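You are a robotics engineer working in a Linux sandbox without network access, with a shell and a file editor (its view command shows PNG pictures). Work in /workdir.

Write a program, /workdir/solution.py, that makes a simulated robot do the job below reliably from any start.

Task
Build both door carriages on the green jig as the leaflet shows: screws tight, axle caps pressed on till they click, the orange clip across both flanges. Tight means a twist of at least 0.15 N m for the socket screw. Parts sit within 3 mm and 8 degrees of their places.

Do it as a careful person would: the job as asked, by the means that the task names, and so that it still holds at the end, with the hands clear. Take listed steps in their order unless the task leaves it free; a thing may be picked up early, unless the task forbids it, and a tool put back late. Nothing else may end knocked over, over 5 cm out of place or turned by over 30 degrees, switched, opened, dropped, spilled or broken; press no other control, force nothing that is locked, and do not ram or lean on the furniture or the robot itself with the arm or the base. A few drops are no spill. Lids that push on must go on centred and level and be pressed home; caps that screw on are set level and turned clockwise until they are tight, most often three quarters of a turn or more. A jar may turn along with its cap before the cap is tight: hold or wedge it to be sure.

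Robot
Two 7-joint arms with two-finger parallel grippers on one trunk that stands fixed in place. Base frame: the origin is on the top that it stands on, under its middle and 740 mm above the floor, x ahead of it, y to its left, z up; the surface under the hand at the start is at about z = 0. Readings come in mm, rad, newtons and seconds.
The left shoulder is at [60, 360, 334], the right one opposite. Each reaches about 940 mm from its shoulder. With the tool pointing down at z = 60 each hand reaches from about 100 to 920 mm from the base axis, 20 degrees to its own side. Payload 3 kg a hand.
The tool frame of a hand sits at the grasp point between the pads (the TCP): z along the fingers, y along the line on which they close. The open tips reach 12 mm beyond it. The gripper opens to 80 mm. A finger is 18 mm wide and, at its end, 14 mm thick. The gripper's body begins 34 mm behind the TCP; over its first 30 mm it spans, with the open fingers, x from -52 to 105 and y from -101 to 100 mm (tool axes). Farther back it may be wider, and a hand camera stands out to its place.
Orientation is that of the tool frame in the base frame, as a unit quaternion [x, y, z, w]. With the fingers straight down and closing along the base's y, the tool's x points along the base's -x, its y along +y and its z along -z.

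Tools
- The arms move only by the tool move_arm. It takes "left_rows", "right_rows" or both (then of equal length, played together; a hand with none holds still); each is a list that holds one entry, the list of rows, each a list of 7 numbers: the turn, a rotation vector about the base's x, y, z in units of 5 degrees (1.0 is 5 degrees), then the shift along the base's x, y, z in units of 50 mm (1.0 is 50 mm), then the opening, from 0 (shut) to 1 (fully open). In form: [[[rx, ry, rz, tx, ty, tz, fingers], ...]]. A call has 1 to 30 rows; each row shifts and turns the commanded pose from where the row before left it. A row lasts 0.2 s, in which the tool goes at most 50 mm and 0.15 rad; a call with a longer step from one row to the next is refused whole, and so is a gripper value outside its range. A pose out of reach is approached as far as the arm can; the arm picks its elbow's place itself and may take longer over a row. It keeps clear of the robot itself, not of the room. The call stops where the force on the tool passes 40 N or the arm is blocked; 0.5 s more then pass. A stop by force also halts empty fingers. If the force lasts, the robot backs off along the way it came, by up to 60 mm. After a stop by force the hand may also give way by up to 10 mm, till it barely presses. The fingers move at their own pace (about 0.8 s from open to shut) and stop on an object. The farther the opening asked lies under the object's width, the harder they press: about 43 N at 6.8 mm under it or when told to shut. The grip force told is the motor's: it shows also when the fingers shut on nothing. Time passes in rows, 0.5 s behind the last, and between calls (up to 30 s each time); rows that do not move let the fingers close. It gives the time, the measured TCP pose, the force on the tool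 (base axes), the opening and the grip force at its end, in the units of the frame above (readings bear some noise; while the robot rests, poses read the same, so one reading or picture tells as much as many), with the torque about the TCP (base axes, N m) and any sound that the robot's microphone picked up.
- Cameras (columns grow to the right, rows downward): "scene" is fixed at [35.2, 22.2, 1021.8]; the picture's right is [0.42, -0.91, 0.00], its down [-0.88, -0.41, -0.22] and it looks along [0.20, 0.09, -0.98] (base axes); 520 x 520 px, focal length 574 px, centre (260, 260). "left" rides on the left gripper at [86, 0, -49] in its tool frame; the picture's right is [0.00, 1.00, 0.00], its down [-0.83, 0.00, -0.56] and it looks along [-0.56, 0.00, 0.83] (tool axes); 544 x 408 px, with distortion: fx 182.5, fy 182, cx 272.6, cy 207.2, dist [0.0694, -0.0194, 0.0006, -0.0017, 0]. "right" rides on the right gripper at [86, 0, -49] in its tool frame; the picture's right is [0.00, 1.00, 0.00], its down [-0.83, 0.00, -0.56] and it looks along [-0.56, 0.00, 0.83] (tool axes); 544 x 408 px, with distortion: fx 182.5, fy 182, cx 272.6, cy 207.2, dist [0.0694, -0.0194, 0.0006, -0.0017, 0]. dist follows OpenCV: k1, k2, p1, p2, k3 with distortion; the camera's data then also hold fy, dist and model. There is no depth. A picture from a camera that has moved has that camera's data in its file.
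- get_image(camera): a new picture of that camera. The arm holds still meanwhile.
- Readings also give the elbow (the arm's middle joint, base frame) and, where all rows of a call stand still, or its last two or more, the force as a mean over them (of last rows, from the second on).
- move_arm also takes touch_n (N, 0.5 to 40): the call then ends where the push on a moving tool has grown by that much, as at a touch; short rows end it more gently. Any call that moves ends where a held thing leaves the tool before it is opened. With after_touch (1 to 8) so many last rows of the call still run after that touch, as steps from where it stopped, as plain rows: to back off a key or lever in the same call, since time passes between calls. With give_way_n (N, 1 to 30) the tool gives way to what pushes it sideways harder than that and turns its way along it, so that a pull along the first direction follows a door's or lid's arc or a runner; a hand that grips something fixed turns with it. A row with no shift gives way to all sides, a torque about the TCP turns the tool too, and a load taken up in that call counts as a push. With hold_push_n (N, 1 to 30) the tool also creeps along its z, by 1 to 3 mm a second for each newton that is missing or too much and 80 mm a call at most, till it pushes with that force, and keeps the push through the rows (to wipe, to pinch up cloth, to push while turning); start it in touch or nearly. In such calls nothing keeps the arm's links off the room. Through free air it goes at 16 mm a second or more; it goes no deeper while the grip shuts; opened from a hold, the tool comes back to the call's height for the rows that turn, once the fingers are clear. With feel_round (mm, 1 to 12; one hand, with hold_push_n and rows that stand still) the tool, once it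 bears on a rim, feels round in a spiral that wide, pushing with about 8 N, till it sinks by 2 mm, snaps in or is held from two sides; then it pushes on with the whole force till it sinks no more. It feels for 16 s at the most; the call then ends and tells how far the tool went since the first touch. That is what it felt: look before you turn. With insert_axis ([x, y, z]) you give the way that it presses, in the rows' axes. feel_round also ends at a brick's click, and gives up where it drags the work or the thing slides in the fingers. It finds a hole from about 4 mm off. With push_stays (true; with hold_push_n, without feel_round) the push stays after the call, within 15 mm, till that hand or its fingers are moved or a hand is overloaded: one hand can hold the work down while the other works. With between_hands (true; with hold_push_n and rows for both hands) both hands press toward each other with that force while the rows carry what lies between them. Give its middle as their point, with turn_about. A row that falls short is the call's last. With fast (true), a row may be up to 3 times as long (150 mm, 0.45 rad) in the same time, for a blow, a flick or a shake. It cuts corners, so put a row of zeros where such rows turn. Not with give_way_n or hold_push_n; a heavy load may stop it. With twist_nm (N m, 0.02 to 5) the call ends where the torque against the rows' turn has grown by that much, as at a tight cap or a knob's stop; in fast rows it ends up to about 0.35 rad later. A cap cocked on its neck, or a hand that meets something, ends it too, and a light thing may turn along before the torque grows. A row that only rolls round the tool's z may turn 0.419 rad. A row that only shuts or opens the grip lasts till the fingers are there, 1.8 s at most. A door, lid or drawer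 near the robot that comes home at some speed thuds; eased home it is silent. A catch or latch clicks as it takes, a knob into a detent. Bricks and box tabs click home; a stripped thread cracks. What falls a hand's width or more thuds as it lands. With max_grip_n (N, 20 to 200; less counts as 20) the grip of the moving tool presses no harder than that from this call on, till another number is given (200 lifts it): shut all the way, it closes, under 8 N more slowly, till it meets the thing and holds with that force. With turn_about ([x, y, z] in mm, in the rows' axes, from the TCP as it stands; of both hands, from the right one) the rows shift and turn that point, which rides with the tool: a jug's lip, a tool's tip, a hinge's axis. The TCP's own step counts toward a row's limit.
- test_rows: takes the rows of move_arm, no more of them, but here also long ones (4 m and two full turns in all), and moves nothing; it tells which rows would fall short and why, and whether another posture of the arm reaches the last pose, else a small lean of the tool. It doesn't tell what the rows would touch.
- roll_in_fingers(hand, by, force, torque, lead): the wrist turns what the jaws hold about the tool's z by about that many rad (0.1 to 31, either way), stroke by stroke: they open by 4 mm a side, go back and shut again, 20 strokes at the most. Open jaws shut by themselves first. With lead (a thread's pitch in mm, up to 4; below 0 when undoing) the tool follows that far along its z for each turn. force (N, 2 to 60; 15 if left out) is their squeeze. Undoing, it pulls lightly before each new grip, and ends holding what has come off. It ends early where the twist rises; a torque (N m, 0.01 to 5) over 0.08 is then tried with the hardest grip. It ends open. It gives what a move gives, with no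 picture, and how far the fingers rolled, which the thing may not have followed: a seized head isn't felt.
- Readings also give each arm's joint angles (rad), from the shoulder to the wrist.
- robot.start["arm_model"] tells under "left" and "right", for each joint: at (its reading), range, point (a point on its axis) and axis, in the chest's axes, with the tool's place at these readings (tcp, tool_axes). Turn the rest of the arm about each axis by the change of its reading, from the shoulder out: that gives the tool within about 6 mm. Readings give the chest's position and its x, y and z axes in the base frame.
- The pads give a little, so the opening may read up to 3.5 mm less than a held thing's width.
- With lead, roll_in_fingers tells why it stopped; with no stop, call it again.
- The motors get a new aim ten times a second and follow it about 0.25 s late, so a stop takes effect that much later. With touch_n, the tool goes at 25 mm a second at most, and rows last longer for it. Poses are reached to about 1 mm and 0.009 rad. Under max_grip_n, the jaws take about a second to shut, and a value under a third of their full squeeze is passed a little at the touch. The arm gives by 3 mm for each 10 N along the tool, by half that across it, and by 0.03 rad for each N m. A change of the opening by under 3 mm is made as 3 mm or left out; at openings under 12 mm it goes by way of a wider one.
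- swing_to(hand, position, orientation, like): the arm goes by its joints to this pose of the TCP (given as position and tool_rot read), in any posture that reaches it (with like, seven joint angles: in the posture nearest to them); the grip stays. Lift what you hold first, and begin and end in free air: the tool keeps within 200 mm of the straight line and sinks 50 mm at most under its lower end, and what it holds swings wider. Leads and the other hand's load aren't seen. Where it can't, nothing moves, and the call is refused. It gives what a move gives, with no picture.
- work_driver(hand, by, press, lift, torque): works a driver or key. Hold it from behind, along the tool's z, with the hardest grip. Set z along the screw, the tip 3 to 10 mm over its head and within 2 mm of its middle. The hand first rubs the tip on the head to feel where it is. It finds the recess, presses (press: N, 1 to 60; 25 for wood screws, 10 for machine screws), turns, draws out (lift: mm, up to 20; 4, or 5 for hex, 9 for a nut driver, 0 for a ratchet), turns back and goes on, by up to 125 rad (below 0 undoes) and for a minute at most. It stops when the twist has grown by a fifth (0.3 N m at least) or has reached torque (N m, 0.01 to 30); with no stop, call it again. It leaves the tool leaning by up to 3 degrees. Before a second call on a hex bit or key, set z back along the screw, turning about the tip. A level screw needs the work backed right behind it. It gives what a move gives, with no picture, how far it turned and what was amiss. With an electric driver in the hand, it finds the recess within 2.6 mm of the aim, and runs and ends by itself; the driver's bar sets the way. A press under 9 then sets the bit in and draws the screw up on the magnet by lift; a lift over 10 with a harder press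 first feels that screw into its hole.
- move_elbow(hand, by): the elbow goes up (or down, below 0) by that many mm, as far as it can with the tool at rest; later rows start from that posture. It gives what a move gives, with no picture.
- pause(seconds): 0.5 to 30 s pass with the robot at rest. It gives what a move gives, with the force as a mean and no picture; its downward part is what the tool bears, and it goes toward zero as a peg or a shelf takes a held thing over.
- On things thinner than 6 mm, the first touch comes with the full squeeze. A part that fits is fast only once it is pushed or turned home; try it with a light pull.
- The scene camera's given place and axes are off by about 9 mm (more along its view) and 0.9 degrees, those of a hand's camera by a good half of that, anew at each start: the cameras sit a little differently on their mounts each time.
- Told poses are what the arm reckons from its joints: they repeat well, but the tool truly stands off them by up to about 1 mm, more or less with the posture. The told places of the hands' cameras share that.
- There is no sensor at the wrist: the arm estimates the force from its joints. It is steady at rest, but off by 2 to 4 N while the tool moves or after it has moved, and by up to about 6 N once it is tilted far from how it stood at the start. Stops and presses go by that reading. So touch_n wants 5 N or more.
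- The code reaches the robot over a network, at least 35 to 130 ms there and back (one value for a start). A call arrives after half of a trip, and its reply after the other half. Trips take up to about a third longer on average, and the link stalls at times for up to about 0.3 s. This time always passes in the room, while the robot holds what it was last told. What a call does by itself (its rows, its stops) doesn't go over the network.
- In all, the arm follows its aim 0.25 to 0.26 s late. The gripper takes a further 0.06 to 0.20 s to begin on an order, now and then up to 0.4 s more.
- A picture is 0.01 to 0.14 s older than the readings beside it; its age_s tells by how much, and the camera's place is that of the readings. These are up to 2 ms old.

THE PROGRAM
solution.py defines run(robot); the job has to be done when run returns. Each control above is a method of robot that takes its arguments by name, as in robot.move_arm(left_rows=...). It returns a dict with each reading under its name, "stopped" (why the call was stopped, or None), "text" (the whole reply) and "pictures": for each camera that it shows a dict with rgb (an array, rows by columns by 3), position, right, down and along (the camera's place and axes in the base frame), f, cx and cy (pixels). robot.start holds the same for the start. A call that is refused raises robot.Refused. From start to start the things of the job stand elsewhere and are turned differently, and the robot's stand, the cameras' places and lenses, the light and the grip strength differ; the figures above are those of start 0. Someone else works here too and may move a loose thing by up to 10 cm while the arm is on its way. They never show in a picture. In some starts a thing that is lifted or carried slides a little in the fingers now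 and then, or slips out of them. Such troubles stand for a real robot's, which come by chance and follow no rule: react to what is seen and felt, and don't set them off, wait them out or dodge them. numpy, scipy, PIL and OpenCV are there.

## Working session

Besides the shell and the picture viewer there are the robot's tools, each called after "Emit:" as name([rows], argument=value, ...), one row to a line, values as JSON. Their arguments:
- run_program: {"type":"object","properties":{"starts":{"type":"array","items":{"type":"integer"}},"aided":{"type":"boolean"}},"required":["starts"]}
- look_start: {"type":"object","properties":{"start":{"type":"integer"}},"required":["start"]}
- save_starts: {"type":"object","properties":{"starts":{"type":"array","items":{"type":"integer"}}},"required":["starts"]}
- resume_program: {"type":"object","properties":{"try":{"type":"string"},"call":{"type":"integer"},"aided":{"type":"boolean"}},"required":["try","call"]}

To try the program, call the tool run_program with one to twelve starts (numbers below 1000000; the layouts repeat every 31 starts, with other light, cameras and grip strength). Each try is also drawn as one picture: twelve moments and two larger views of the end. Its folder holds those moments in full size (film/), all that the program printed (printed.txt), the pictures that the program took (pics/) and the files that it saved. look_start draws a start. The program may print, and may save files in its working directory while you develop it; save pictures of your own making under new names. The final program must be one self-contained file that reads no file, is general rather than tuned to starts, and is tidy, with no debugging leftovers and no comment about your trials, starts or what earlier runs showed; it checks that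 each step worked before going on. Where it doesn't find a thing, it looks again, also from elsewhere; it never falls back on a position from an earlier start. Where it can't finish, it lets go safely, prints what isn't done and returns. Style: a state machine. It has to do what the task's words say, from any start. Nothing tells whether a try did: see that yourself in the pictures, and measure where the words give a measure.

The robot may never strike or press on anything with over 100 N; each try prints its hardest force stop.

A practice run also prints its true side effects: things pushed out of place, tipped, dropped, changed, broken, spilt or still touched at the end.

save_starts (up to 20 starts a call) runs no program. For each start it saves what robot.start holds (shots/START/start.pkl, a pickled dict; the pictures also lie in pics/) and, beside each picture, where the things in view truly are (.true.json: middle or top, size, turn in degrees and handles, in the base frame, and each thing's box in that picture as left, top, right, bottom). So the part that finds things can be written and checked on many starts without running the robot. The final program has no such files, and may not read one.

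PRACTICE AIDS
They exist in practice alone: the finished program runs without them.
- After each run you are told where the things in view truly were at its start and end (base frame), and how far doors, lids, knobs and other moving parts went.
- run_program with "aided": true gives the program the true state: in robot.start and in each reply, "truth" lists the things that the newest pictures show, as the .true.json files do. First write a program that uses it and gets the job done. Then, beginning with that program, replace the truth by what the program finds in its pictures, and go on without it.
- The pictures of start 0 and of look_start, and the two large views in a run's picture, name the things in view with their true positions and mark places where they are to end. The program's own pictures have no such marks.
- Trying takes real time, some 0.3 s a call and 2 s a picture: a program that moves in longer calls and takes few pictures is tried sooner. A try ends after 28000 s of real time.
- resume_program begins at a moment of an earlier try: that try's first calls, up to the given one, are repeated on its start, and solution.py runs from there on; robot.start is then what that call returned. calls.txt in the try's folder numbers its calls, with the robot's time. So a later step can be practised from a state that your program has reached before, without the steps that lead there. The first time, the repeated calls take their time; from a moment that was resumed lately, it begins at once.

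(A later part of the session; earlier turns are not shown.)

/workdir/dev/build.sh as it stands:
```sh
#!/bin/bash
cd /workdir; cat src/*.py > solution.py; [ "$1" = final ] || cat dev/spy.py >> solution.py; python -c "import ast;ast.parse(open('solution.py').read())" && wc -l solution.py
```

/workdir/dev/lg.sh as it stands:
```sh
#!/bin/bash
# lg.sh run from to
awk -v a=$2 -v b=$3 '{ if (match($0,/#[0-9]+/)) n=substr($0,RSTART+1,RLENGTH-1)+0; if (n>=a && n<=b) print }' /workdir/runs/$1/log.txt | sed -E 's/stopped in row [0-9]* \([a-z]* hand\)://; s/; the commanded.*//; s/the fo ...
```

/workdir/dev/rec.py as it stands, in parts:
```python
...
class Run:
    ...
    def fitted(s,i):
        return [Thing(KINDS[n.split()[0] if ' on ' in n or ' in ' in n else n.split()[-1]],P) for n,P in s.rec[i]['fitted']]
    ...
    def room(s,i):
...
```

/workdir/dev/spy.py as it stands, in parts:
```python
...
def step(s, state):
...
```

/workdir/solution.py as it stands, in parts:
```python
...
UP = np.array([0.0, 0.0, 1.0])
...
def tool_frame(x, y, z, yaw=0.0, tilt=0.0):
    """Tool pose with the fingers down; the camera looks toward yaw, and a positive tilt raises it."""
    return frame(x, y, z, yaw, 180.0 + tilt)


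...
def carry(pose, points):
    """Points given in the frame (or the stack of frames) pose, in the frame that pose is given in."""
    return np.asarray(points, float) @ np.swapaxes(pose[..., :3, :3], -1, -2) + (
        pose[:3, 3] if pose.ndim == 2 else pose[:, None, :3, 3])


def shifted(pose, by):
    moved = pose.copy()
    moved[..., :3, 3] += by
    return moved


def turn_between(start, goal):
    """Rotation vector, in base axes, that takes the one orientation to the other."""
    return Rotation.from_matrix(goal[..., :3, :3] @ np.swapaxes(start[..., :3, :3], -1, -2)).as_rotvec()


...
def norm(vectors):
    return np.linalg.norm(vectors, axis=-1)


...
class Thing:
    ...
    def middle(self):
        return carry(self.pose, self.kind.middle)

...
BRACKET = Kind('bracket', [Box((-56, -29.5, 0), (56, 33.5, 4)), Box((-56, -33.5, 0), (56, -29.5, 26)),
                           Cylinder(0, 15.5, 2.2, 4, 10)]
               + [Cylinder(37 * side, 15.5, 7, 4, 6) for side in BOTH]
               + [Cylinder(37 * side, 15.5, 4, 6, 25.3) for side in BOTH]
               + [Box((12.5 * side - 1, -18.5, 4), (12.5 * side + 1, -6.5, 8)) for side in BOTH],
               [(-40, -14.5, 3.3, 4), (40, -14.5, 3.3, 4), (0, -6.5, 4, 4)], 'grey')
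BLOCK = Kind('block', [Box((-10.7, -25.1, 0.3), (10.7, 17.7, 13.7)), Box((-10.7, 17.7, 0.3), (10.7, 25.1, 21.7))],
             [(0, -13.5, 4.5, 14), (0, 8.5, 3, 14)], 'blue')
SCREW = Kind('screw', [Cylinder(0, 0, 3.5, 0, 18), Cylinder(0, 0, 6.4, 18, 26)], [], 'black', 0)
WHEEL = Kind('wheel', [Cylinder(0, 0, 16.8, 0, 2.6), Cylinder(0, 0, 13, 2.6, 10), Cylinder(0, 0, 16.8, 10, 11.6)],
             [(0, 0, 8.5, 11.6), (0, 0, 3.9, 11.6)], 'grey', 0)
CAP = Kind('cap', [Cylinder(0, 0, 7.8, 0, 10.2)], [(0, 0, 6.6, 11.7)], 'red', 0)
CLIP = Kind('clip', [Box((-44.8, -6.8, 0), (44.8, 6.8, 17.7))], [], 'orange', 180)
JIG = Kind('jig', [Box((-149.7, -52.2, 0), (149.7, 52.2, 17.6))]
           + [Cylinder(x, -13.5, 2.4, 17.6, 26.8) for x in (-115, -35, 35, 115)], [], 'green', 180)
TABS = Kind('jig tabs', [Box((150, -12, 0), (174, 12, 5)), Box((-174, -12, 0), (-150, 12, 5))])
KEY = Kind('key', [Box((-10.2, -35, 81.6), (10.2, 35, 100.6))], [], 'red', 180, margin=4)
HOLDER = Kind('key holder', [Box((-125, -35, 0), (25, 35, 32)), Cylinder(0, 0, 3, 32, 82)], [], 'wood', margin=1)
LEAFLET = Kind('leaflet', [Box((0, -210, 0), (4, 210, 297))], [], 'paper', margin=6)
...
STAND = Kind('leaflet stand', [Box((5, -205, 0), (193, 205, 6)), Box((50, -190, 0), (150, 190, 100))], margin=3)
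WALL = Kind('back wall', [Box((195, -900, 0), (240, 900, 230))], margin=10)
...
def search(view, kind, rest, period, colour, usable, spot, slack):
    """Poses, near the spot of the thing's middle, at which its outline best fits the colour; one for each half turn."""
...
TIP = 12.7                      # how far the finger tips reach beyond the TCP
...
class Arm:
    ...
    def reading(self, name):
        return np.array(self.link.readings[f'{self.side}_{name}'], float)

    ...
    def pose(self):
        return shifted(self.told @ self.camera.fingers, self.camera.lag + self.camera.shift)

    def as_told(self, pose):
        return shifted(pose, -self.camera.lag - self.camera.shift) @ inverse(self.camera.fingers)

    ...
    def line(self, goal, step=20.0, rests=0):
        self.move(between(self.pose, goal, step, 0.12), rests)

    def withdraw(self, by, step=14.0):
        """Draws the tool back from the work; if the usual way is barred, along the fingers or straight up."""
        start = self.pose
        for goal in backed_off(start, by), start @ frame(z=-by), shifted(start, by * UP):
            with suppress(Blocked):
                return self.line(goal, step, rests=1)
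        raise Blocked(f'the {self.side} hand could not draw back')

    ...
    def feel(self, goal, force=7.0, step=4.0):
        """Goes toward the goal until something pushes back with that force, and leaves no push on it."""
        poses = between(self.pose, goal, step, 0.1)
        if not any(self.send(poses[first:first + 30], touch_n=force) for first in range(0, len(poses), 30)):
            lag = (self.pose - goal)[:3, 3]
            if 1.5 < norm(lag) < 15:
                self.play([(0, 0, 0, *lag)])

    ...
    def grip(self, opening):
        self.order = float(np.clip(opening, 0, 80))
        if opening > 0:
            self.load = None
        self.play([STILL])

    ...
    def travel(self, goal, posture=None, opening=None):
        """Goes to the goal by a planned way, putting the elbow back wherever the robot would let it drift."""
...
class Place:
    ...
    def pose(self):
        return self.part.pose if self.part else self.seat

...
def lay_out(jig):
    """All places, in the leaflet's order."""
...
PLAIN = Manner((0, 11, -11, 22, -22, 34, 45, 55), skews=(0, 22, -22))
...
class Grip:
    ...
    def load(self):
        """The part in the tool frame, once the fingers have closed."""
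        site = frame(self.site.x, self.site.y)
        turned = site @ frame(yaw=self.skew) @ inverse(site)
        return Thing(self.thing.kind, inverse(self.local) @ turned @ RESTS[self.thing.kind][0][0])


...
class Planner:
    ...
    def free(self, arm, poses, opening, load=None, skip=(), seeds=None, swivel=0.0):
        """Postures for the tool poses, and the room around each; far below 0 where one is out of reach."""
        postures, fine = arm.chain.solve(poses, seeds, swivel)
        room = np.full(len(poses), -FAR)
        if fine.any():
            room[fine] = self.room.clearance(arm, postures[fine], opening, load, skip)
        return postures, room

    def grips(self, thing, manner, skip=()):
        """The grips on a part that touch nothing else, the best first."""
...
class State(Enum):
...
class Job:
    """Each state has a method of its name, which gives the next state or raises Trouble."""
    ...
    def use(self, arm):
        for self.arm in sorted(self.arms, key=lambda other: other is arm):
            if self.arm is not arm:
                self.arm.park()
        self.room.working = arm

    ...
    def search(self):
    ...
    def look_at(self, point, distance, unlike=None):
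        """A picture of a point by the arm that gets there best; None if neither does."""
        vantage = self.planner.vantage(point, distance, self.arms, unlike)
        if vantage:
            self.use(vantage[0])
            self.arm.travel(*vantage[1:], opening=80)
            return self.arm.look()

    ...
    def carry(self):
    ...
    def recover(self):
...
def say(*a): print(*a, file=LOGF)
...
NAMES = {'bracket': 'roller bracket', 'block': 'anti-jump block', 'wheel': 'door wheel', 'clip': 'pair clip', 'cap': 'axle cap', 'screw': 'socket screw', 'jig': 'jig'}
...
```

```bash
cd /workdir; cat >> dev/spy.py <<'E'
def restore(robot, name, n):
    """a Job as it stood at the look numbered n of an earlier run"""
    d = pickle.load(open(f'/workdir/runs/{name}/rec.pkl', 'rb')); r = [x for x in d['rec'] if x['n'] <= n][-1]
    nxt = [x for x in d['rec'] if x['n'] > n and x['state'] != 'SURVEY']
    if r['state'] in ('SURVEY', 'CHECK', 'TIGHTEN'): r = dict(nxt[0], side=r['side'], load=None)
    for k in ('arm_model',): robot.start[k] = d['start'][k]
    KINDS = {k.name: k for k in (BRACKET, BLOCK, SCREW, WHEEL, CAP, CLIP, JIG, TABS, KEY, HOLDER, LEAFLET, STAND, WALL)}
    j = Job(robot); room = j.room; CTX['job'] = j; CTX['n'] = n
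    for a in j.arms:
        a.camera.__dict__.update(d['cams'][a.side])
        if a.side == r['side']: j.arm = room.working = a
    room.fixtures = [Thing(KINDS[k], P) for k, P in d['fixtures']]; room.jig = Thing(JIG, r['jig']); room.loose = [Thing(KINDS[k[0]], *k[1:]) for k in r['loose']]
    j.places = lay_out(room.jig)
    for p in j.places:
        if p.name in dict(r['fitted']):
            p.part = Thing(p.kind, dict(r['fitted'])[p.name]); room.fitted.append(p.part); p.done = p.kind is not SCREW or p.part.pose[2, 3] < 20
    j.place = next((p for p in j.places if not p.done), None)
    return j
def drive(j, state, until=lambda j, s: False):
    while state is not State.END and not until(j, state): state = j.step(state)
    return state
E
cat > tmp/x1.py <<'E'

def _run(robot):
    j = restore(robot, '027_start11', 49); right, left = j.arms
    def probe(arm, start, way):
        a, b = arm.told, arm.as_told(start)
        rows = [[*np.degrees(turn_between(a, b)) / 5, *(b - a)[:3, 3] / 50, 0.3]] + [[0, 0, 0, *way * 2 / 50, 0.3]] * 29
        return robot.test_rows(**{arm.side + '_rows': [np.array(rows).tolist()]})['text']
    base = right.chain.shoulder * [1, 1, 0]
    j.use(right)
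    right.travel(tool_frame(230, -260, 70, 30, 50), opening=24)
    for az in (59, 30):
        out = np.array([np.cos(np.radians(az)), np.sin(np.radians(az)), 0])
        for tilt in (50,):
            print(az, tilt, probe(right, tool_frame(*base + 150 * out + 16.5 * UP, az, tilt), -out))
E
dev/build.sh; cat tmp/x1.py >> solution.py
```

```text
2049 solution.py
```

Emit:
resume_program(try="027_start11", call=49, aided=true)

```text
start 11: the program crashed; ended at 96 s after 6 calls; force stops 0; side effects: none; picture: runs/028_start11/film.png
truly, at the start (base frame, mm): roller bracket middle [173.0, 68.0, 13.0], turned -106.0 degrees; anti-jump block middle [444.0, -165.0, 11.0], turned 7.0 degrees; door wheel middle [196.0, 418.0, 6.0], turned 163.0 degrees; door wheel middle [511.0, 335.0, 6.0], turned -10.0 degrees; roller bracket middle [424.0, 190.0, 13.0], turned -149.0 degrees; anti-jump block middle [216.0, -486.0, 11.0], turned 63.0 degrees; door wheel middle [413.0, -69.0, 6.0], turned 4.0 degrees; door wheel middle [182.0, 200.0, 6.0], turned 168.0 degrees; pair clip middle [419.0, -271.0, 9.0], turned -179.0 degrees; socket screw middle [405.0, -378.0, 5.0], turned -23.0 degrees; axle cap middle [119.0, -261.0, 6.0], turned 113.0 degrees; axle cap middle [255.0, -317.0, 6.0], turned 162.0 degrees; socket screw middle [371.0, -330.0, 5.0], turned -72.0 degrees; axle cap middle [228.0, -201.0, 6.0], turned -46.0 degrees; axle cap middle [310.0, -323.0, 6.0], turned 61.0 degrees; hex key middle [483.0, -488.0, 54.0], turned -74.0 degrees
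truly, at the end (base frame, mm): roller bracket middle [173.0, 68.0, 13.0], turned -106.0 degrees; anti-jump block middle [444.0, -165.0, 11.0], turned 7.0 degrees; door wheel middle [196.0, 418.0, 6.0], turned 163.0 degrees; roller bracket middle [424.0, 190.0, 13.0], turned -149.0 degrees; anti-jump block middle [216.0, -486.0, 11.0], turned 63.0 degrees; door wheel middle [413.0, -69.0, 6.0], turned 4.0 degrees; door wheel middle [182.0, 200.0, 6.0], turned 168.0 degrees; pair clip middle [419.0, -271.0, 9.0], turned -179.0 degrees; socket screw middle [405.0, -378.0, 5.0], turned -23.0 degrees; axle cap middle [119.0, -261.0, 6.0], turned 113.0 degrees; axle cap middle [255.0, -317.0, 6.0], turned 162.0 degrees; socket screw middle [371.0, -330.0, 5.0], turned -72.0 degrees; axle cap middle [228.0, -201.0, 6.0], turned -46.0 degrees; axle cap middle [310.0, -323.0, 6.0], turned 61.0 degrees; screw holder middle [469.0, -440.0, 16.0], turned -74.0 degrees; hex key middle [483.0, -488.0, 54.0], turned -74.0 degrees
59 50 right hand would fall short: row 15, 16, 17, 18, 19, 20, 21, 22, 23, 24, 25, 26, 27, 28, 29, 30 (row 15: the arm would meet the robot's body; short by 5.0 mm and 0.0 rad; no clear posture reaches the last pose from here; it does with the tool turned by [-0.436, -0.017, 0.279] rad about the base axes)
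30 50 right hand would fall short: row 15, 16, 17, 18, 19, 20, 21, 22, 23, 24, 25, 26, 27, 28, 29, 30 (row 15: the arm would meet the robot's body; short by 4.0 mm and 0.0 rad; no clear posture reaches the last pose from here; it does with the tool turned by [-0.384, 0.209, 0.279] rad about the base axes)
Traceback (most recent call last):
  File "solution.py", line 2026, in run
    c = CTX['count']
        ~~~^^^^^^^^^
KeyError: 'count'
```

```bash
cd /workdir; sed -i "s/c = CTX\['count'\]/c = CTX.get('count', Counter())/" dev/spy.py; cat > tmp/x1.py <<'E'

import re
def _run(robot):
    j = restore(robot, '027_start11', 49); right, left = j.arms; OUT = []
    def probe(arm, start, way):
        a, b = arm.told, arm.as_told(start)
        rows = [[*np.degrees(turn_between(a, b)) / 5, *(b - a)[:3, 3] / 50, 0.3]] + [[0, 0, 0, *way * 2.5 / 50, 0.3]] * 29
        try: t = robot.test_rows(**{arm.side + '_rows': [np.array(rows).tolist()]})['text']
        except robot.Refused as e: return 'ref'
        m = re.search(r'\(row (\d+): (.*?); short by ([\d.]+) mm', t)
        if not m: return '<88'
        r = 160 - 2.5 * (int(m[1]) - 1) + float(m[3]); OUT.append((arm.side, start, way, r, m[2], t))
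        return f"{r:.0f}{'' if 'body' in m[2] else '?' if int(m[1]) > 1 else 'x'}"
    base = right.chain.shoulder * [1, 1, 0]
    j.use(right)
    for az in (90, 60, 30, 0, -30, -60):
        out = np.array([np.cos(np.radians(az)), np.sin(np.radians(az)), 0])
        try: right.travel(tool_frame(*base + 190 * out + 90 * UP, az, 50), opening=24)
        except Blocked as e: print(az, e)
        print(az, ' | '.join(f'{tilt}: ' + ' '.join(probe(right, tool_frame(*base + 160 * out + 16.5 * UP, az + dy, tilt), -out) for dy in (-30, -15, 0, 15, 30)) for tilt in (34, 45, 53)))
    j.use(left)
    for az in (90, 60, 30):
        out = np.array([np.cos(np.radians(az)), np.sin(np.radians(az)), 0])
        for tilt, flip in ((-22, 180), (0, 180), (50, 0)):
            try: left.travel(tool_frame(*base + 190 * out + 90 * UP, az + flip, tilt), opening=24)
            except Blocked as e: print(az, tilt, e); continue
            print('left', az, tilt, ' '.join(probe(left, tool_frame(*base + 160 * out + 16.5 * UP, az + flip + dy, tilt), -out) for dy in (-30, -15, 0, 15, 30)))
    pickle.dump(OUT, open('probe.pkl', 'wb'))
E
dev/build.sh; cat tmp/x1.py >> solution.py
```

```text
2049 solution.py
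```

Emit:
resume_program(try="027_start11", call=49)

```text
start 11: the program ran to its end; ended at 166 s after 140 calls; force stops 0; side effects: none; picture: runs/029_start11/film.png
truly, at the start (base frame, mm): roller bracket middle [173.0, 68.0, 13.0], turned -106.0 degrees; anti-jump block middle [444.0, -165.0, 11.0], turned 7.0 degrees; door wheel middle [196.0, 418.0, 6.0], turned 163.0 degrees; door wheel middle [511.0, 335.0, 6.0], turned -10.0 degrees; roller bracket middle [424.0, 190.0, 13.0], turned -149.0 degrees; anti-jump block middle [216.0, -486.0, 11.0], turned 63.0 degrees; door wheel middle [413.0, -69.0, 6.0], turned 4.0 degrees; door wheel middle [182.0, 200.0, 6.0], turned 168.0 degrees; pair clip middle [419.0, -271.0, 9.0], turned -179.0 degrees; socket screw middle [405.0, -378.0, 5.0], turned -23.0 degrees; axle cap middle [119.0, -261.0, 6.0], turned 113.0 degrees; axle cap middle [255.0, -317.0, 6.0], turned 162.0 degrees; socket screw middle [371.0, -330.0, 5.0], turned -72.0 degrees; axle cap middle [228.0, -201.0, 6.0], turned -46.0 degrees; axle cap middle [310.0, -323.0, 6.0], turned 61.0 degrees; hex key middle [483.0, -488.0, 54.0], turned -74.0 degrees
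truly, at the end (base frame, mm): roller bracket middle [173.0, 68.0, 13.0], turned -106.0 degrees; anti-jump block middle [444.0, -165.0, 11.0], turned 7.0 degrees; door wheel middle [196.0, 418.0, 6.0], turned 163.0 degrees; roller bracket middle [424.0, 190.0, 13.0], turned -149.0 degrees; anti-jump block middle [216.0, -486.0, 11.0], turned 63.0 degrees; door wheel middle [413.0, -69.0, 6.0], turned 4.0 degrees; door wheel middle [182.0, 200.0, 6.0], turned 168.0 degrees; pair clip middle [419.0, -271.0, 9.0], turned -179.0 degrees; socket screw middle [405.0, -378.0, 5.0], turned -23.0 degrees; axle cap middle [119.0, -261.0, 6.0], turned 113.0 degrees; axle cap middle [255.0, -317.0, 6.0], turned 162.0 degrees; socket screw middle [371.0, -330.0, 5.0], turned -72.0 degrees; axle cap middle [228.0, -201.0, 6.0], turned -46.0 degrees; axle cap middle [310.0, -323.0, 6.0], turned 61.0 degrees; screw holder middle [469.0, -440.0, 16.0], turned -74.0 degrees; hex key middle [483.0, -488.0, 54.0], turned -74.0 degrees
90 34: 152 156 155 156 206 | 45: 138 138 136 193 217 | 53: 125 124 122 206 221
60 34: 154 158 156 158 155 | 45: 139 140 138 140 139 | 53: 128 126 124 126 128
30 34: 154 158 156 158 154 | 45: 139 139 138 139 139 | 53: 126 125 122 125 126
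0 34: 152 155 153 154 150 | 45: 136 136 134 136 135 | 53: 123 122 120 122 123
-30 34: 148 150 149 150 145 | 45: 132 132 130 132 130 | 53: 119 116 116 118 119
-60 34: 144 146 146 146 142 | 45: 128 128 126 129 128 | 53: 116 114 112 115 116
90 -22 swing_to was refused: it found no way there; nothing moved
left 90 0 158 158 155 158 164
90 50 out of reach of the left arm
left 60 -22 140 140 136 140 140
left 60 0 237x 237x 237x 237x 237x
left 60 50 132 132 130 132 132
30 -22 swing_to was refused: it found no way there; nothing moved
30 0 swing_to was refused: it found no way there; nothing moved
left 30 50 132 130 128 130 130
clock 165 real 155 cpu 2 calls 71 stage 0 search 0 approach 0
```

```bash
cd /workdir; dev/lg.sh 027_start1 92 108; cat > tmp/x1.py <<'E'

def _run(robot):
    j = restore(robot, '027_start11', 49); right, left = j.arms
    j.use(right)
    for tilt in (0, 34, 45, 50, 53, 56, 59, 62, -22, -26, -30):
        P = tool_frame(230, -120, 50, 0 if tilt > 0 else 180, tilt) if tilt > 0 else tool_frame(300, -400, 50, -60, tilt)
        if tilt > 0: P = tool_frame(300, -420, 50, -80, tilt)
        try:
            right.travel(P, opening=24)
            right.line(shifted(P, -15 * UP), rests=1)
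            right.feel(shifted(P, -45 * UP), 6, 1.5); z = right.pose[2, 3]; f = right.reading('wrist_force'); t = right.reading('wrist_torque')
            l = np.radians(tilt); print(tilt, round(z, 1), 'tip model', round(TIP * np.cos(l) + 9 * abs(np.sin(l)), 1), f, t)
            right.line(P)
        except Trouble as e: print(tilt, e)
E
dev/build.sh; cat tmp/x1.py >> solution.py
```

```text
 #92 157.1 l n=28  at [489.8,342.5,342.2] F[-0.3,-1.2,-3.3] op 12.9 
 #93 161.1 l n=17  at [287.7,582.9,379.1] F[0.4,-0.1,-1.8] op 12.9 
 #94 162.7 swing l n=0  at [272.9,588.8,379.7] F[0.5,0.2,-0.4] op 12.9 
 #95 165.2 l n=9  at [243.7,655.9,270.7] F[-0.3,0.4,-1.1] op 12.9 
 #96 170.4 r n=23  at [271.6,-335,68] F[-0.1,-1.3,0.8] op 37.2 
 #97 look r [30]
 refit block ['ON_TOP'] moved [0,0,0] turn [0,0,0] sup 0.82 out 0.94 shown 1.00 -> [269.9,-358.1,11] -3.7 TRUE d=[0.1,0.1,0] yaw=-4.0 tilt=0
== PICK block on the left bracket #97
 #98 171.9 r n=3  at [271,-346.8,38.2] F[-0.4,-0.1,-0.5] op 37.2 
 #99 173.7 r n=6 {'touch_n': 9} at [271,-355.4,16.6] F[-0.3,-2.5,1.2] op 37.2 
 #100 174.7 r n=1  at [270.9,-355.3,16.7] F[-0.2,-2.3,1.5] op 21.3 
 #101 look r [31]
 refit block ['GRIPPED'] moved [0.1,0,0] turn [0,0,0.3] sup 0.65 out 0.90 shown 0.77 -> [270.6,-358.2,11] -3.5 TRUE d=[-0.6,0.2,0] yaw=-4.0 tilt=0
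 #102 176.5 r n=5  at [271.8,-334.5,67.5] F[0.4,-3.5,-1] op 21.3 
== STAGE block on the left bracket #102
 #103 look r [32]
 refit block ['STEADY'] moved [-0.1,-0.1,-0.1] turn [0,0,0] sup 0.60 out 0.84 shown 0.77 -> [271.6,-337.6,61.8] -3.4 TRUE d=[-0.6,0.6,0.2] yaw=-4.0 tilt=0
 refit block ['SLID'] moved [0,-0.1,-0.6] turn [0,0,0] sup 0.61 out 0.85 shown 0.77 -> [271.6,-337.5,61.3] -3.4 TRUE d=[-0.6,0.5,0.7] yaw=-4.0 tilt=0
 #104 178.1 r n=18  at [272.2,-339.4,74.5] F[0.6,-1.9,-2.9] op 21.3 [" the arm was blocked (arm near the robot's body)
 !! TROUBLE  the arm was blocked (arm near the robot's body)
== RECOVER block on the left bracket #104
 #105 178.9 r n=5  at [272.2,-339.4,74.4] F[-0.1,-2.1,-1.5] op 21.3 [" the arm was blocked (arm near the robot's body)
 #106 180.5 r n=5  at [274.7,-303.9,109.6] F[-0.5,-4,-2.6] op 21.3 
== STAGE block on the left bracket #106
 #107 look r [33]
 refit block ['STEADY'] moved [-0.1,-0.1,0] turn [0,0,0] sup 0.57 out 0.84 shown 0.78 -> [274.5,-306.8,104.3] -3.4 TRUE d=[-0.5,-0.2,-0.3] yaw=-4.0 tilt=1
 refit block ['SLID'] moved [-0.1,0,-0.5] turn [0,0,0] sup 0.57 out 0.86 shown 0.78 -> [274.5,-306.7,103.8] -3.4 TRUE d=[-0.5,-0.3,0.2] yaw=-4.0 tilt=1
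 #108 184.5 r n=15  at [450.3,-100,58.2] F[0.3,-3.4,-1.3] op 21.3 
2049 solution.py
```

Emit:
resume_program(try="027_start11", call=49)

```text
start 11: the program ran to its end; ended at 138 s after 31 calls; force stops 1, the hardest at 40 N; side effects: none; picture: runs/030_start11/film.png
truly, at the start (base frame, mm): roller bracket middle [173.0, 68.0, 13.0], turned -106.0 degrees; anti-jump block middle [444.0, -165.0, 11.0], turned 7.0 degrees; door wheel middle [196.0, 418.0, 6.0], turned 163.0 degrees; door wheel middle [511.0, 335.0, 6.0], turned -10.0 degrees; roller bracket middle [424.0, 190.0, 13.0], turned -149.0 degrees; anti-jump block middle [216.0, -486.0, 11.0], turned 63.0 degrees; door wheel middle [413.0, -69.0, 6.0], turned 4.0 degrees; door wheel middle [182.0, 200.0, 6.0], turned 168.0 degrees; pair clip middle [419.0, -271.0, 9.0], turned -179.0 degrees; socket screw middle [405.0, -378.0, 5.0], turned -23.0 degrees; axle cap middle [119.0, -261.0, 6.0], turned 113.0 degrees; axle cap middle [255.0, -317.0, 6.0], turned 162.0 degrees; socket screw middle [371.0, -330.0, 5.0], turned -72.0 degrees; axle cap middle [228.0, -201.0, 6.0], turned -46.0 degrees; axle cap middle [310.0, -323.0, 6.0], turned 61.0 degrees; hex key middle [483.0, -488.0, 54.0], turned -74.0 degrees
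truly, at the end (base frame, mm): roller bracket middle [173.0, 68.0, 13.0], turned -106.0 degrees; anti-jump block middle [444.0, -165.0, 11.0], turned 7.0 degrees; door wheel middle [196.0, 418.0, 6.0], turned 163.0 degrees; door wheel middle [511.0, 335.0, 6.0], turned -10.0 degrees; roller bracket middle [424.0, 190.0, 13.0], turned -149.0 degrees; anti-jump block middle [216.0, -486.0, 11.0], turned 63.0 degrees; door wheel middle [413.0, -69.0, 6.0], turned 4.0 degrees; door wheel middle [182.0, 200.0, 6.0], turned 168.0 degrees; pair clip middle [419.0, -271.0, 9.0], turned -179.0 degrees; socket screw middle [405.0, -378.0, 5.0], turned -23.0 degrees; axle cap middle [119.0, -261.0, 6.0], turned 113.0 degrees; axle cap middle [255.0, -317.0, 6.0], turned 162.0 degrees; socket screw middle [371.0, -330.0, 5.0], turned -72.0 degrees; axle cap middle [228.0, -201.0, 6.0], turned -46.0 degrees; axle cap middle [310.0, -323.0, 6.0], turned 61.0 degrees; screw holder middle [469.0, -440.0, 16.0], turned -74.0 degrees
0 out of reach of the right arm
34 15.0 tip model 15.6 [ 3.1 -2.2 -1.7] [0.48 0.35 0.5 ]
45 14.9 tip model 15.3 [ 1.7 -2.9 -0.4] [ 0.28 -0.13  0.39]
50 14.7 tip model 15.1 [ 2.4 -4.2 -0.5] [ 0.38 -0.13  0.66]
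53 14.4 tip model 14.8 [ 0.9 -3.   0.2] [ 0.11 -0.25  0.54]
56 17.5 tip model 14.6 [ 1.5 -1.8 -1.1] [ 0.03 -0.09  0.44]
59 21.5 tip model 14.3 [ 3.7 -2.1  2.1] [ 0.09 -0.11  0.78]
62 24.8 tip model 13.9 [ 3.  -3.8 -0.5] [ 0.28 -0.02  0.81]
-22 out of reach of the right arm
-26 out of reach of the right arm
-30 out of reach of the right arm
clock 138 real 41 cpu 1 calls 80 stage 0 search 0 approach 0
```

```bash
cd /workdir; cat > tmp/x2.py <<'E'

def _run(robot):
    j = Job(robot); s = drive(j, State.SURVEY, lambda j, s: s is State.CHOOSE)
    rng = np.random.default_rng(int(j.room.jig.middle[1] * 7) % 1000 + 1000); built = int(rng.choice([1, 2, 3, 4])); print('built', built)
    s = drive(j, s, lambda j, s: s is State.CHOOSE and sum(p.done for p in j.places) >= built)
    j.vetted = set(j.room.loose); DROPS = []
    order = list(j.room.loose); rng.shuffle(order); slots = list(rng.permutation(np.linspace(-150, 150, len(order))))
    for t in order:
        try:
            g = j.planner.grips(t, PLAIN)
            if not g: continue
            j.grip, j.direct = g[0], False
            s = j.step(State.APPROACH)
            if s is not State.PICK: continue
            s = j.step(s)
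            if s is not State.STAGE: j.step(s); continue
            arm = j.arm; spot = carry(j.room.jig.pose, [slots.pop(), rng.uniform(-58, 58), rng.uniform(75, 110)])
            for _ in range(20):
                P = tool_frame(*spot, rng.uniform(-90, 90), rng.uniform(-15, 30)); q, room = j.planner.free(arm, P[None], 60, arm.load)
                if room[0] > 3: break
            arm.travel(P, q[0]); arm.grip(min(arm.opening + 25, 80)); arm.withdraw(30)
            CTX['state'] = 'DROP ' + t.kind.name; first = len(REC)
            j.look_at(spot * [1, 1, 0], 240)
            old = DROPS and [d[2] for d in DROPS] or []
            c = [x for x in CTX['truth'] if x['name'] == NAMES[t.kind.name] and all(norm(np.array(x['centre']) - o.middle) > 6 for o in j.room.loose + j.room.fitted) and all(norm(np.array(x['centre']) - o['centre']) > 6 for o in old)]
            if not c: print('lost', t.kind.name); continue
            x = min(c, key=lambda x: norm(np.array(x['centre']) - spot)); at = np.array(x['centre']) + rng.normal(size=3) * 4
            v = j.look_at(at, 140); v = j.look_at(at, 140, v.eye); e = v.eye; j.look_at(at, 140, e)
            DROPS.append((t.kind.name, first, x, spot)); say('DROPPED', t.kind.name, x['centre'], x['tilt'])
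        except Trouble as e: say('trouble', e); j.recover()
    pickle.dump(DROPS, open('drops.pkl', 'wb')); print([(d[0], d[2]['centre'][2], d[2]['tilt']) for d in DROPS])
E
dev/build.sh; cat tmp/x2.py >> solution.py
```

```text
2049 solution.py
```

Emit:
run_program(starts=[34,36,37,40,41,38], aided=true)

```text
start 34: the program ran to its end; ended at 463 s after 284 calls; force stops 0; side effects: none; picture: runs/031_start34/film.png
truly, at the start (base frame, mm): roller bracket middle [271.0, 306.0, 13.0], turned -5.0 degrees; door wheel middle [423.0, 398.0, 6.0], turned 143.0 degrees; door wheel middle [437.0, 91.0, 6.0], turned 32.0 degrees; roller bracket middle [446.0, 278.0, 13.0], turned -46.0 degrees; anti-jump block middle [415.0, -464.0, 11.0], turned -36.0 degrees; door wheel middle [334.0, 188.0, 6.0], turned -24.0 degrees; door wheel middle [260.0, 553.0, 6.0], turned 89.0 degrees; pair clip middle [426.0, -161.0, 9.0], turned -160.0 degrees; socket screw middle [438.0, -309.0, 5.0], turned -40.0 degrees; axle cap middle [339.0, -271.0, 6.0], turned -40.0 degrees; socket screw middle [392.0, -286.0, 5.0], turned -60.0 degrees; axle cap middle [372.0, -222.0, 6.0], turned -171.0 degrees; leaflet middle [600.0, -51.0, 133.0], turned -91.0 degrees; hex key middle [333.0, -472.0, 54.0], turned -94.0 degrees; screw holder middle [336.0, -422.0, 16.0], turned -94.0 degrees; leaflet middle [881.0, -20.0, 133.0], turned 90.0 degrees
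truly, at the end (base frame, mm): 
built 1
lost wheel
lost block
lost cap
lost clip
lost bracket
[('cap', 8.0, 90), ('block', 32.0, 12), ('cap', 8.0, 120), ('screw', 5.0, 79), ('wheel', 39.0, 90), ('wheel', 27.0, 11)]
clock 463 real 634 cpu 30 calls 284 stage 0 search 0 approach 15
#175 PICK bracket: the part left the fingers
#257 APPROACH bracket: the screw is not where it was

start 36: the program ran to its end; ended at 307 s after 199 calls; force stops 0; side effects: roll cap3 on the floor; picture: runs/031_start36/film.png
truly, at the start (base frame, mm): roller bracket middle [488.0, 327.0, 13.0], turned -96.0 degrees; anti-jump block middle [479.0, -226.0, 11.0], turned 127.0 degrees; door wheel middle [179.0, 177.0, 6.0], turned 69.0 degrees; door wheel middle [516.0, 437.0, 6.0], turned -33.0 degrees; roller bracket middle [241.0, 344.0, 13.0], turned 43.0 degrees; anti-jump block middle [151.0, -155.0, 11.0], turned -94.0 degrees; door wheel middle [313.0, 237.0, 6.0], turned 135.0 degrees; door wheel middle [439.0, 162.0, 6.0], turned -28.0 degrees; pair clip middle [453.0, 10.0, 9.0], turned -17.0 degrees; socket screw middle [178.0, -108.0, 5.0], turned -71.0 degrees; axle cap middle [272.0, -229.0, 6.0], turned -74.0 degrees; axle cap middle [123.0, -228.0, 6.0], turned 164.0 degrees; socket screw middle [238.0, -301.0, 6.0], turned 146.0 degrees; axle cap middle [151.0, -35.0, 6.0], turned 149.0 degrees; axle cap middle [185.0, -375.0, 6.0], turned -7.0 degrees; leaflet middle [623.0, 29.0, 133.0], turned -93.0 degrees
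truly, at the end (base frame, mm): roller bracket middle [317.0, 105.0, 31.0], turned -89.0 degrees; anti-jump block middle [479.0, -226.0, 11.0], turned 127.0 degrees; door wheel middle [314.0, -61.0, 32.0], turned 99.0 degrees; door wheel middle [516.0, 437.0, 6.0], turned -33.0 degrees; roller bracket middle [316.0, -45.0, 31.0], turned -90.0 degrees; anti-jump block middle [324.0, 106.0, 33.0], turned -89.0 degrees; door wheel middle [313.0, 237.0, 6.0], turned 135.0 degrees; door wheel middle [89.0, 260.0, 17.0], turned -45.0 degrees; pair clip middle [453.0, 10.0, 9.0], turned -17.0 degrees; socket screw middle [178.0, -108.0, 5.0], turned -71.0 degrees; axle cap middle [272.0, -229.0, 6.0], turned -74.0 degrees; axle cap middle [123.0, -228.0, 6.0], turned 164.0 degrees; socket screw middle [326.0, 130.0, 27.0], turned 91.0 degrees; axle cap middle [151.0, -35.0, 6.0], turned 149.0 degrees; leaflet middle [623.0, 29.0, 133.0], turned -93.0 degrees
built 3
Traceback (most recent call last):
  File "solution.py", line 2022, in run
    try: _run(robot)
         ~~~~^^^^^^^
  File "solution.py", line 2077, in _run
    v = j.look_at(at, 140); v = j.look_at(at, 140, v.eye); e = v.eye; j.look_at(at, 140, e)
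                                                   ^^^^^
AttributeError: 'NoneType' object has no attribute 'eye'

clock 306 real 442 cpu 23 calls 199 stage 2 search 1 approach 8
#65 STAGE bracket: the part left the fingers

start 37: the program ran to its end; ended at 686 s after 365 calls; force stops 0; side effects: roll cap0 on the floor; picture: runs/031_start37/film.png
truly, at the start (base frame, mm): roller bracket middle [172.0, 183.0, 13.0], turned 119.0 degrees; anti-jump block middle [439.0, 176.0, 11.0], turned -99.0 degrees; door wheel middle [494.0, 413.0, 6.0], turned 77.0 degrees; door wheel middle [294.0, 385.0, 6.0], turned 66.0 degrees; roller bracket middle [210.0, 602.0, 13.0], turned -169.0 degrees; anti-jump block middle [425.0, 18.0, 11.0], turned -130.0 degrees; door wheel middle [465.0, 285.0, 6.0], turned -113.0 degrees; door wheel middle [339.0, 642.0, 6.0], turned -175.0 degrees; pair clip middle [230.0, -139.0, 9.0], turned -19.0 degrees; socket screw middle [200.0, -265.0, 5.0], turned -21.0 degrees; axle cap middle [86.0, -89.0, 6.0], turned -65.0 degrees; axle cap middle [355.0, -64.0, 6.0], turned 64.0 degrees; socket screw middle [494.0, -103.0, 5.0], turned -122.0 degrees; axle cap middle [171.0, -33.0, 6.0], turned 48.0 degrees; axle cap middle [267.0, -251.0, 6.0], turned 65.0 degrees; leaflet middle [641.0, 115.0, 133.0], turned -92.0 degrees
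truly, at the end (base frame, mm): roller bracket middle [317.0, 255.0, 31.0], turned -90.0 degrees; anti-jump block middle [293.0, -68.0, 11.0], turned -110.0 degrees; door wheel middle [342.0, 344.0, 17.0], turned 4.0 degrees; door wheel middle [310.0, 74.0, 32.0], turned -32.0 degrees; roller bracket middle [317.0, 105.0, 31.0], turned -91.0 degrees; anti-jump block middle [480.0, 109.0, 11.0], turned 0.0 degrees; door wheel middle [339.0, 642.0, 6.0], turned -175.0 degrees; axle cap middle [267.0, -251.0, 6.0], turned 65.0 degrees; screw holder middle [403.0, -205.0, 16.0], turned -77.0 degrees; hex key middle [414.0, -253.0, 54.0], turned -77.0 degrees; leaflet middle [641.0, 115.0, 133.0], turned -92.0 degrees
built 2
[('clip', 7.0, 90), ('screw', 28.0, 76), ('block', 11.0, 90), ('screw', 25.0, 94), ('wheel', 32.0, 166), ('cap', 6.0, 180), ('cap', 6.0, 180), ('wheel', 32.0, 34), ('wheel', 17.0, 90), ('block', 11.0, 90)]
clock 686 real 1056 cpu 37 calls 362 stage 2 search 0 approach 17
#146 APPROACH bracket: swing_to was refused: it found no way there; nothing moved
#147 APPROACH bracket: swing_to was refused: it found no way there; nothing moved

start 40: the program ran to its end; ended at 603 s after 363 calls; force stops 1, the hardest at 56 N; side effects: none; picture: runs/031_start40/film.png
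truly, at the start (base frame, mm): roller bracket middle [174.0, 196.0, 13.0], turned -76.0 degrees; anti-jump block middle [460.0, 114.0, 11.0], turned 1.0 degrees; door wheel middle [428.0, 191.0, 6.0], turned -2.0 degrees; door wheel middle [414.0, 548.0, 6.0], turned -81.0 degrees; roller bracket middle [283.0, 512.0, 13.0], turned -74.0 degrees; anti-jump block middle [504.0, -226.0, 11.0], turned -140.0 degrees; door wheel middle [538.0, 530.0, 6.0], turned 36.0 degrees; door wheel middle [486.0, 451.0, 6.0], turned -23.0 degrees; pair clip middle [259.0, -146.0, 9.0], turned -111.0 degrees; socket screw middle [211.0, -48.0, 5.0], turned -145.0 degrees; axle cap middle [194.0, -54.0, 6.0], turned 43.0 degrees; axle cap middle [204.0, -97.0, 6.0], turned 43.0 degrees; socket screw middle [505.0, -60.0, 5.0], turned 54.0 degrees; axle cap middle [214.0, 15.0, 6.0], turned -80.0 degrees; axle cap middle [459.0, 26.0, 6.0], turned -47.0 degrees; leaflet middle [639.0, 86.0, 133.0], turned -93.0 degrees
truly, at the end (base frame, mm): roller bracket middle [317.0, 205.0, 31.0], turned -90.0 degrees; anti-jump block middle [349.0, -70.0, 11.0], turned -53.0 degrees; door wheel middle [190.0, 253.0, 6.0], turned -66.0 degrees; door wheel middle [308.0, 226.0, 31.0], turned -80.0 degrees; roller bracket middle [286.0, 137.0, 55.0], turned 68.0 degrees; anti-jump block middle [297.0, 43.0, 29.0], turned 11.0 degrees; door wheel middle [403.0, 165.0, 6.0], turned -3.0 degrees; door wheel middle [521.0, 88.0, 6.0], turned -29.0 degrees; pair clip middle [268.0, 12.0, 25.0], turned 131.0 degrees; socket screw middle [143.0, 172.0, 5.0], turned -22.0 degrees; axle cap middle [349.0, 7.0, 24.0], turned 105.0 degrees; axle cap middle [378.0, 188.0, 8.0], turned -141.0 degrees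; axle cap middle [171.0, -2.0, 6.0], turned 104.0 degrees; axle cap middle [283.0, 355.0, 8.0], turned 85.0 degrees; screw holder middle [375.0, -171.0, 16.0], turned -109.0 degrees; hex key middle [359.0, -219.0, 54.0], turned -109.0 degrees
built 1
[('wheel', 6.0, 0), ('wheel', 31.0, 168), ('block', 29.0, 0), ('clip', 25.0, 90), ('cap', 8.0, 90), ('cap', 8.0, 90), ('cap', 26.0, 120), ('bracket', 51.0, 26), ('screw', 23.0, 79), ('block', 11.0, 0), ('wheel', 6.0, 0), ('cap', 6.0, 0)]
clock 603 real 823 cpu 35 calls 362 stage 0 search 0 approach 15

start 41: the program ran to its end; ended at 665 s after 379 calls; force stops 0; side effects: none; picture: runs/031_start41/film.png
truly, at the start (base frame, mm): roller bracket middle [245.0, 306.0, 13.0], turned 8.0 degrees; anti-jump block middle [195.0, -225.0, 11.0], turned 29.0 degrees; door wheel middle [169.0, 60.0, 6.0], turned -58.0 degrees; door wheel middle [345.0, 350.0, 6.0], turned 150.0 degrees; roller bracket middle [255.0, 464.0, 13.0], turned 75.0 degrees; anti-jump block middle [236.0, 61.0, 11.0], turned 25.0 degrees; door wheel middle [493.0, 410.0, 6.0], turned 157.0 degrees; door wheel middle [411.0, 306.0, 6.0], turned 119.0 degrees; pair clip middle [437.0, -109.0, 9.0], turned 134.0 degrees; socket screw middle [466.0, -219.0, 5.0], turned -158.0 degrees; axle cap middle [503.0, -138.0, 6.0], turned 81.0 degrees; axle cap middle [262.0, -337.0, 6.0], turned -117.0 degrees; socket screw middle [301.0, -364.0, 5.0], turned -118.0 degrees; axle cap middle [231.0, -81.0, 6.0], turned -170.0 degrees; axle cap middle [343.0, -453.0, 6.0], turned 134.0 degrees; leaflet middle [596.0, 105.0, 133.0], turned -90.0 degrees
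truly, at the end (base frame, mm): anti-jump block middle [464.0, 135.0, 11.0], turned -50.0 degrees; door wheel middle [188.0, -68.0, 6.0], turned -161.0 degrees; door wheel middle [192.0, -23.0, 6.0], turned 1.0 degrees; roller bracket middle [316.0, 55.0, 31.0], turned -90.0 degrees; anti-jump block middle [236.0, 61.0, 11.0], turned 25.0 degrees; door wheel middle [341.0, -27.0, 26.0], turned 27.0 degrees; pair clip middle [195.0, 232.0, 7.0], turned -134.0 degrees; socket screw middle [307.0, 182.0, 5.0], turned 1.0 degrees; socket screw middle [399.0, 104.0, 5.0], turned -18.0 degrees; axle cap middle [324.0, 7.0, 29.0], turned -176.0 degrees; leaflet middle [596.0, 105.0, 133.0], turned -90.0 degrees
built 2
lost cap
[('wheel', 6.0, 180), ('wheel', 26.0, 172), ('cap', 24.0, 180), ('screw', 5.0, 80), ('cap', 29.0, 8), ('clip', 7.0, 90), ('wheel', 6.0, 180), ('wheel', 6.0, 180), ('block', 11.0, 90), ('cap', 24.0, 180), ('screw', 5.0, 80)]
clock 665 real 862 cpu 36 calls 379 stage 1 search 0 approach 17
#315 PICK bracket: the fingers did not close on the block

start 38: the program ran to its end; ended at 682 s after 386 calls; force stops 0; side effects: none; picture: runs/031_start38/film.png
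truly, at the start (base frame, mm): roller bracket middle [197.0, 526.0, 13.0], turned -16.0 degrees; anti-jump block middle [467.0, 133.0, 11.0], turned -99.0 degrees; door wheel middle [224.0, 250.0, 6.0], turned 170.0 degrees; roller bracket middle [507.0, 527.0, 13.0], turned -51.0 degrees; door wheel middle [466.0, 678.0, 6.0], turned -111.0 degrees; door wheel middle [318.0, 681.0, 6.0], turned -79.0 degrees; pair clip middle [448.0, 14.0, 9.0], turned 58.0 degrees; axle cap middle [372.0, -73.0, 6.0], turned 139.0 degrees; socket screw middle [278.0, -317.0, 5.0], turned 135.0 degrees; axle cap middle [233.0, 76.0, 6.0], turned -6.0 degrees; axle cap middle [289.0, -52.0, 6.0], turned 59.0 degrees; leaflet middle [647.0, 161.0, 133.0], turned -91.0 degrees; leaflet middle [931.0, 180.0, 133.0], turned 90.0 degrees; hex key middle [424.0, -248.0, 54.0], turned -81.0 degrees; screw holder middle [416.0, -199.0, 16.0], turned -81.0 degrees
truly, at the end (base frame, mm): roller bracket middle [316.0, 105.0, 31.0], turned -90.0 degrees; anti-jump block middle [315.0, 109.0, 37.0], turned 177.0 degrees; door wheel middle [274.0, 415.0, 6.0], turned -88.0 degrees; roller bracket middle [317.0, 255.0, 31.0], turned -90.0 degrees; anti-jump block middle [147.0, 206.0, 11.0], turned -108.0 degrees; door wheel middle [194.0, 135.0, 6.0], turned 180.0 degrees; door wheel middle [390.0, 54.0, 6.0], turned -79.0 degrees; pair clip middle [337.0, 272.0, 30.0], turned 31.0 degrees; socket screw middle [306.0, 71.0, 27.0], turned 45.0 degrees; axle cap middle [334.0, 123.0, 28.0], turned -171.0 degrees; socket screw middle [342.0, 237.0, 27.0], turned -179.0 degrees; axle cap middle [352.0, 182.0, 26.0], turned 179.0 degrees; axle cap middle [442.0, 386.0, 6.0], turned 85.0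 degrees; leaflet middle [647.0, 161.0, 133.0], turned -91.0 degrees; screw holder middle [416.0, -199.0, 16.0], turned -81.0 degrees; hex key middle [424.0, -248.0, 54.0], turned -81.0 degrees
built 2
[('wheel', 6.0, 0), ('cap', 26.0, 90), ('screw', 27.0, 79), ('block', 11.0, 0), ('cap', 8.0, 90), ('wheel', 6.0, 180), ('cap', 6.0, 0), ('cap', 28.0, 0), ('clip', 30.0, 87), ('wheel', 6.0, 180), ('screw', 27.0, 79), ('block', 37.0, 64)]
clock 682 real 880 cpu 35 calls 386 stage 2 search 0 approach 17
#212 PICK bracket: the fingers met something on their way to the wheel
```

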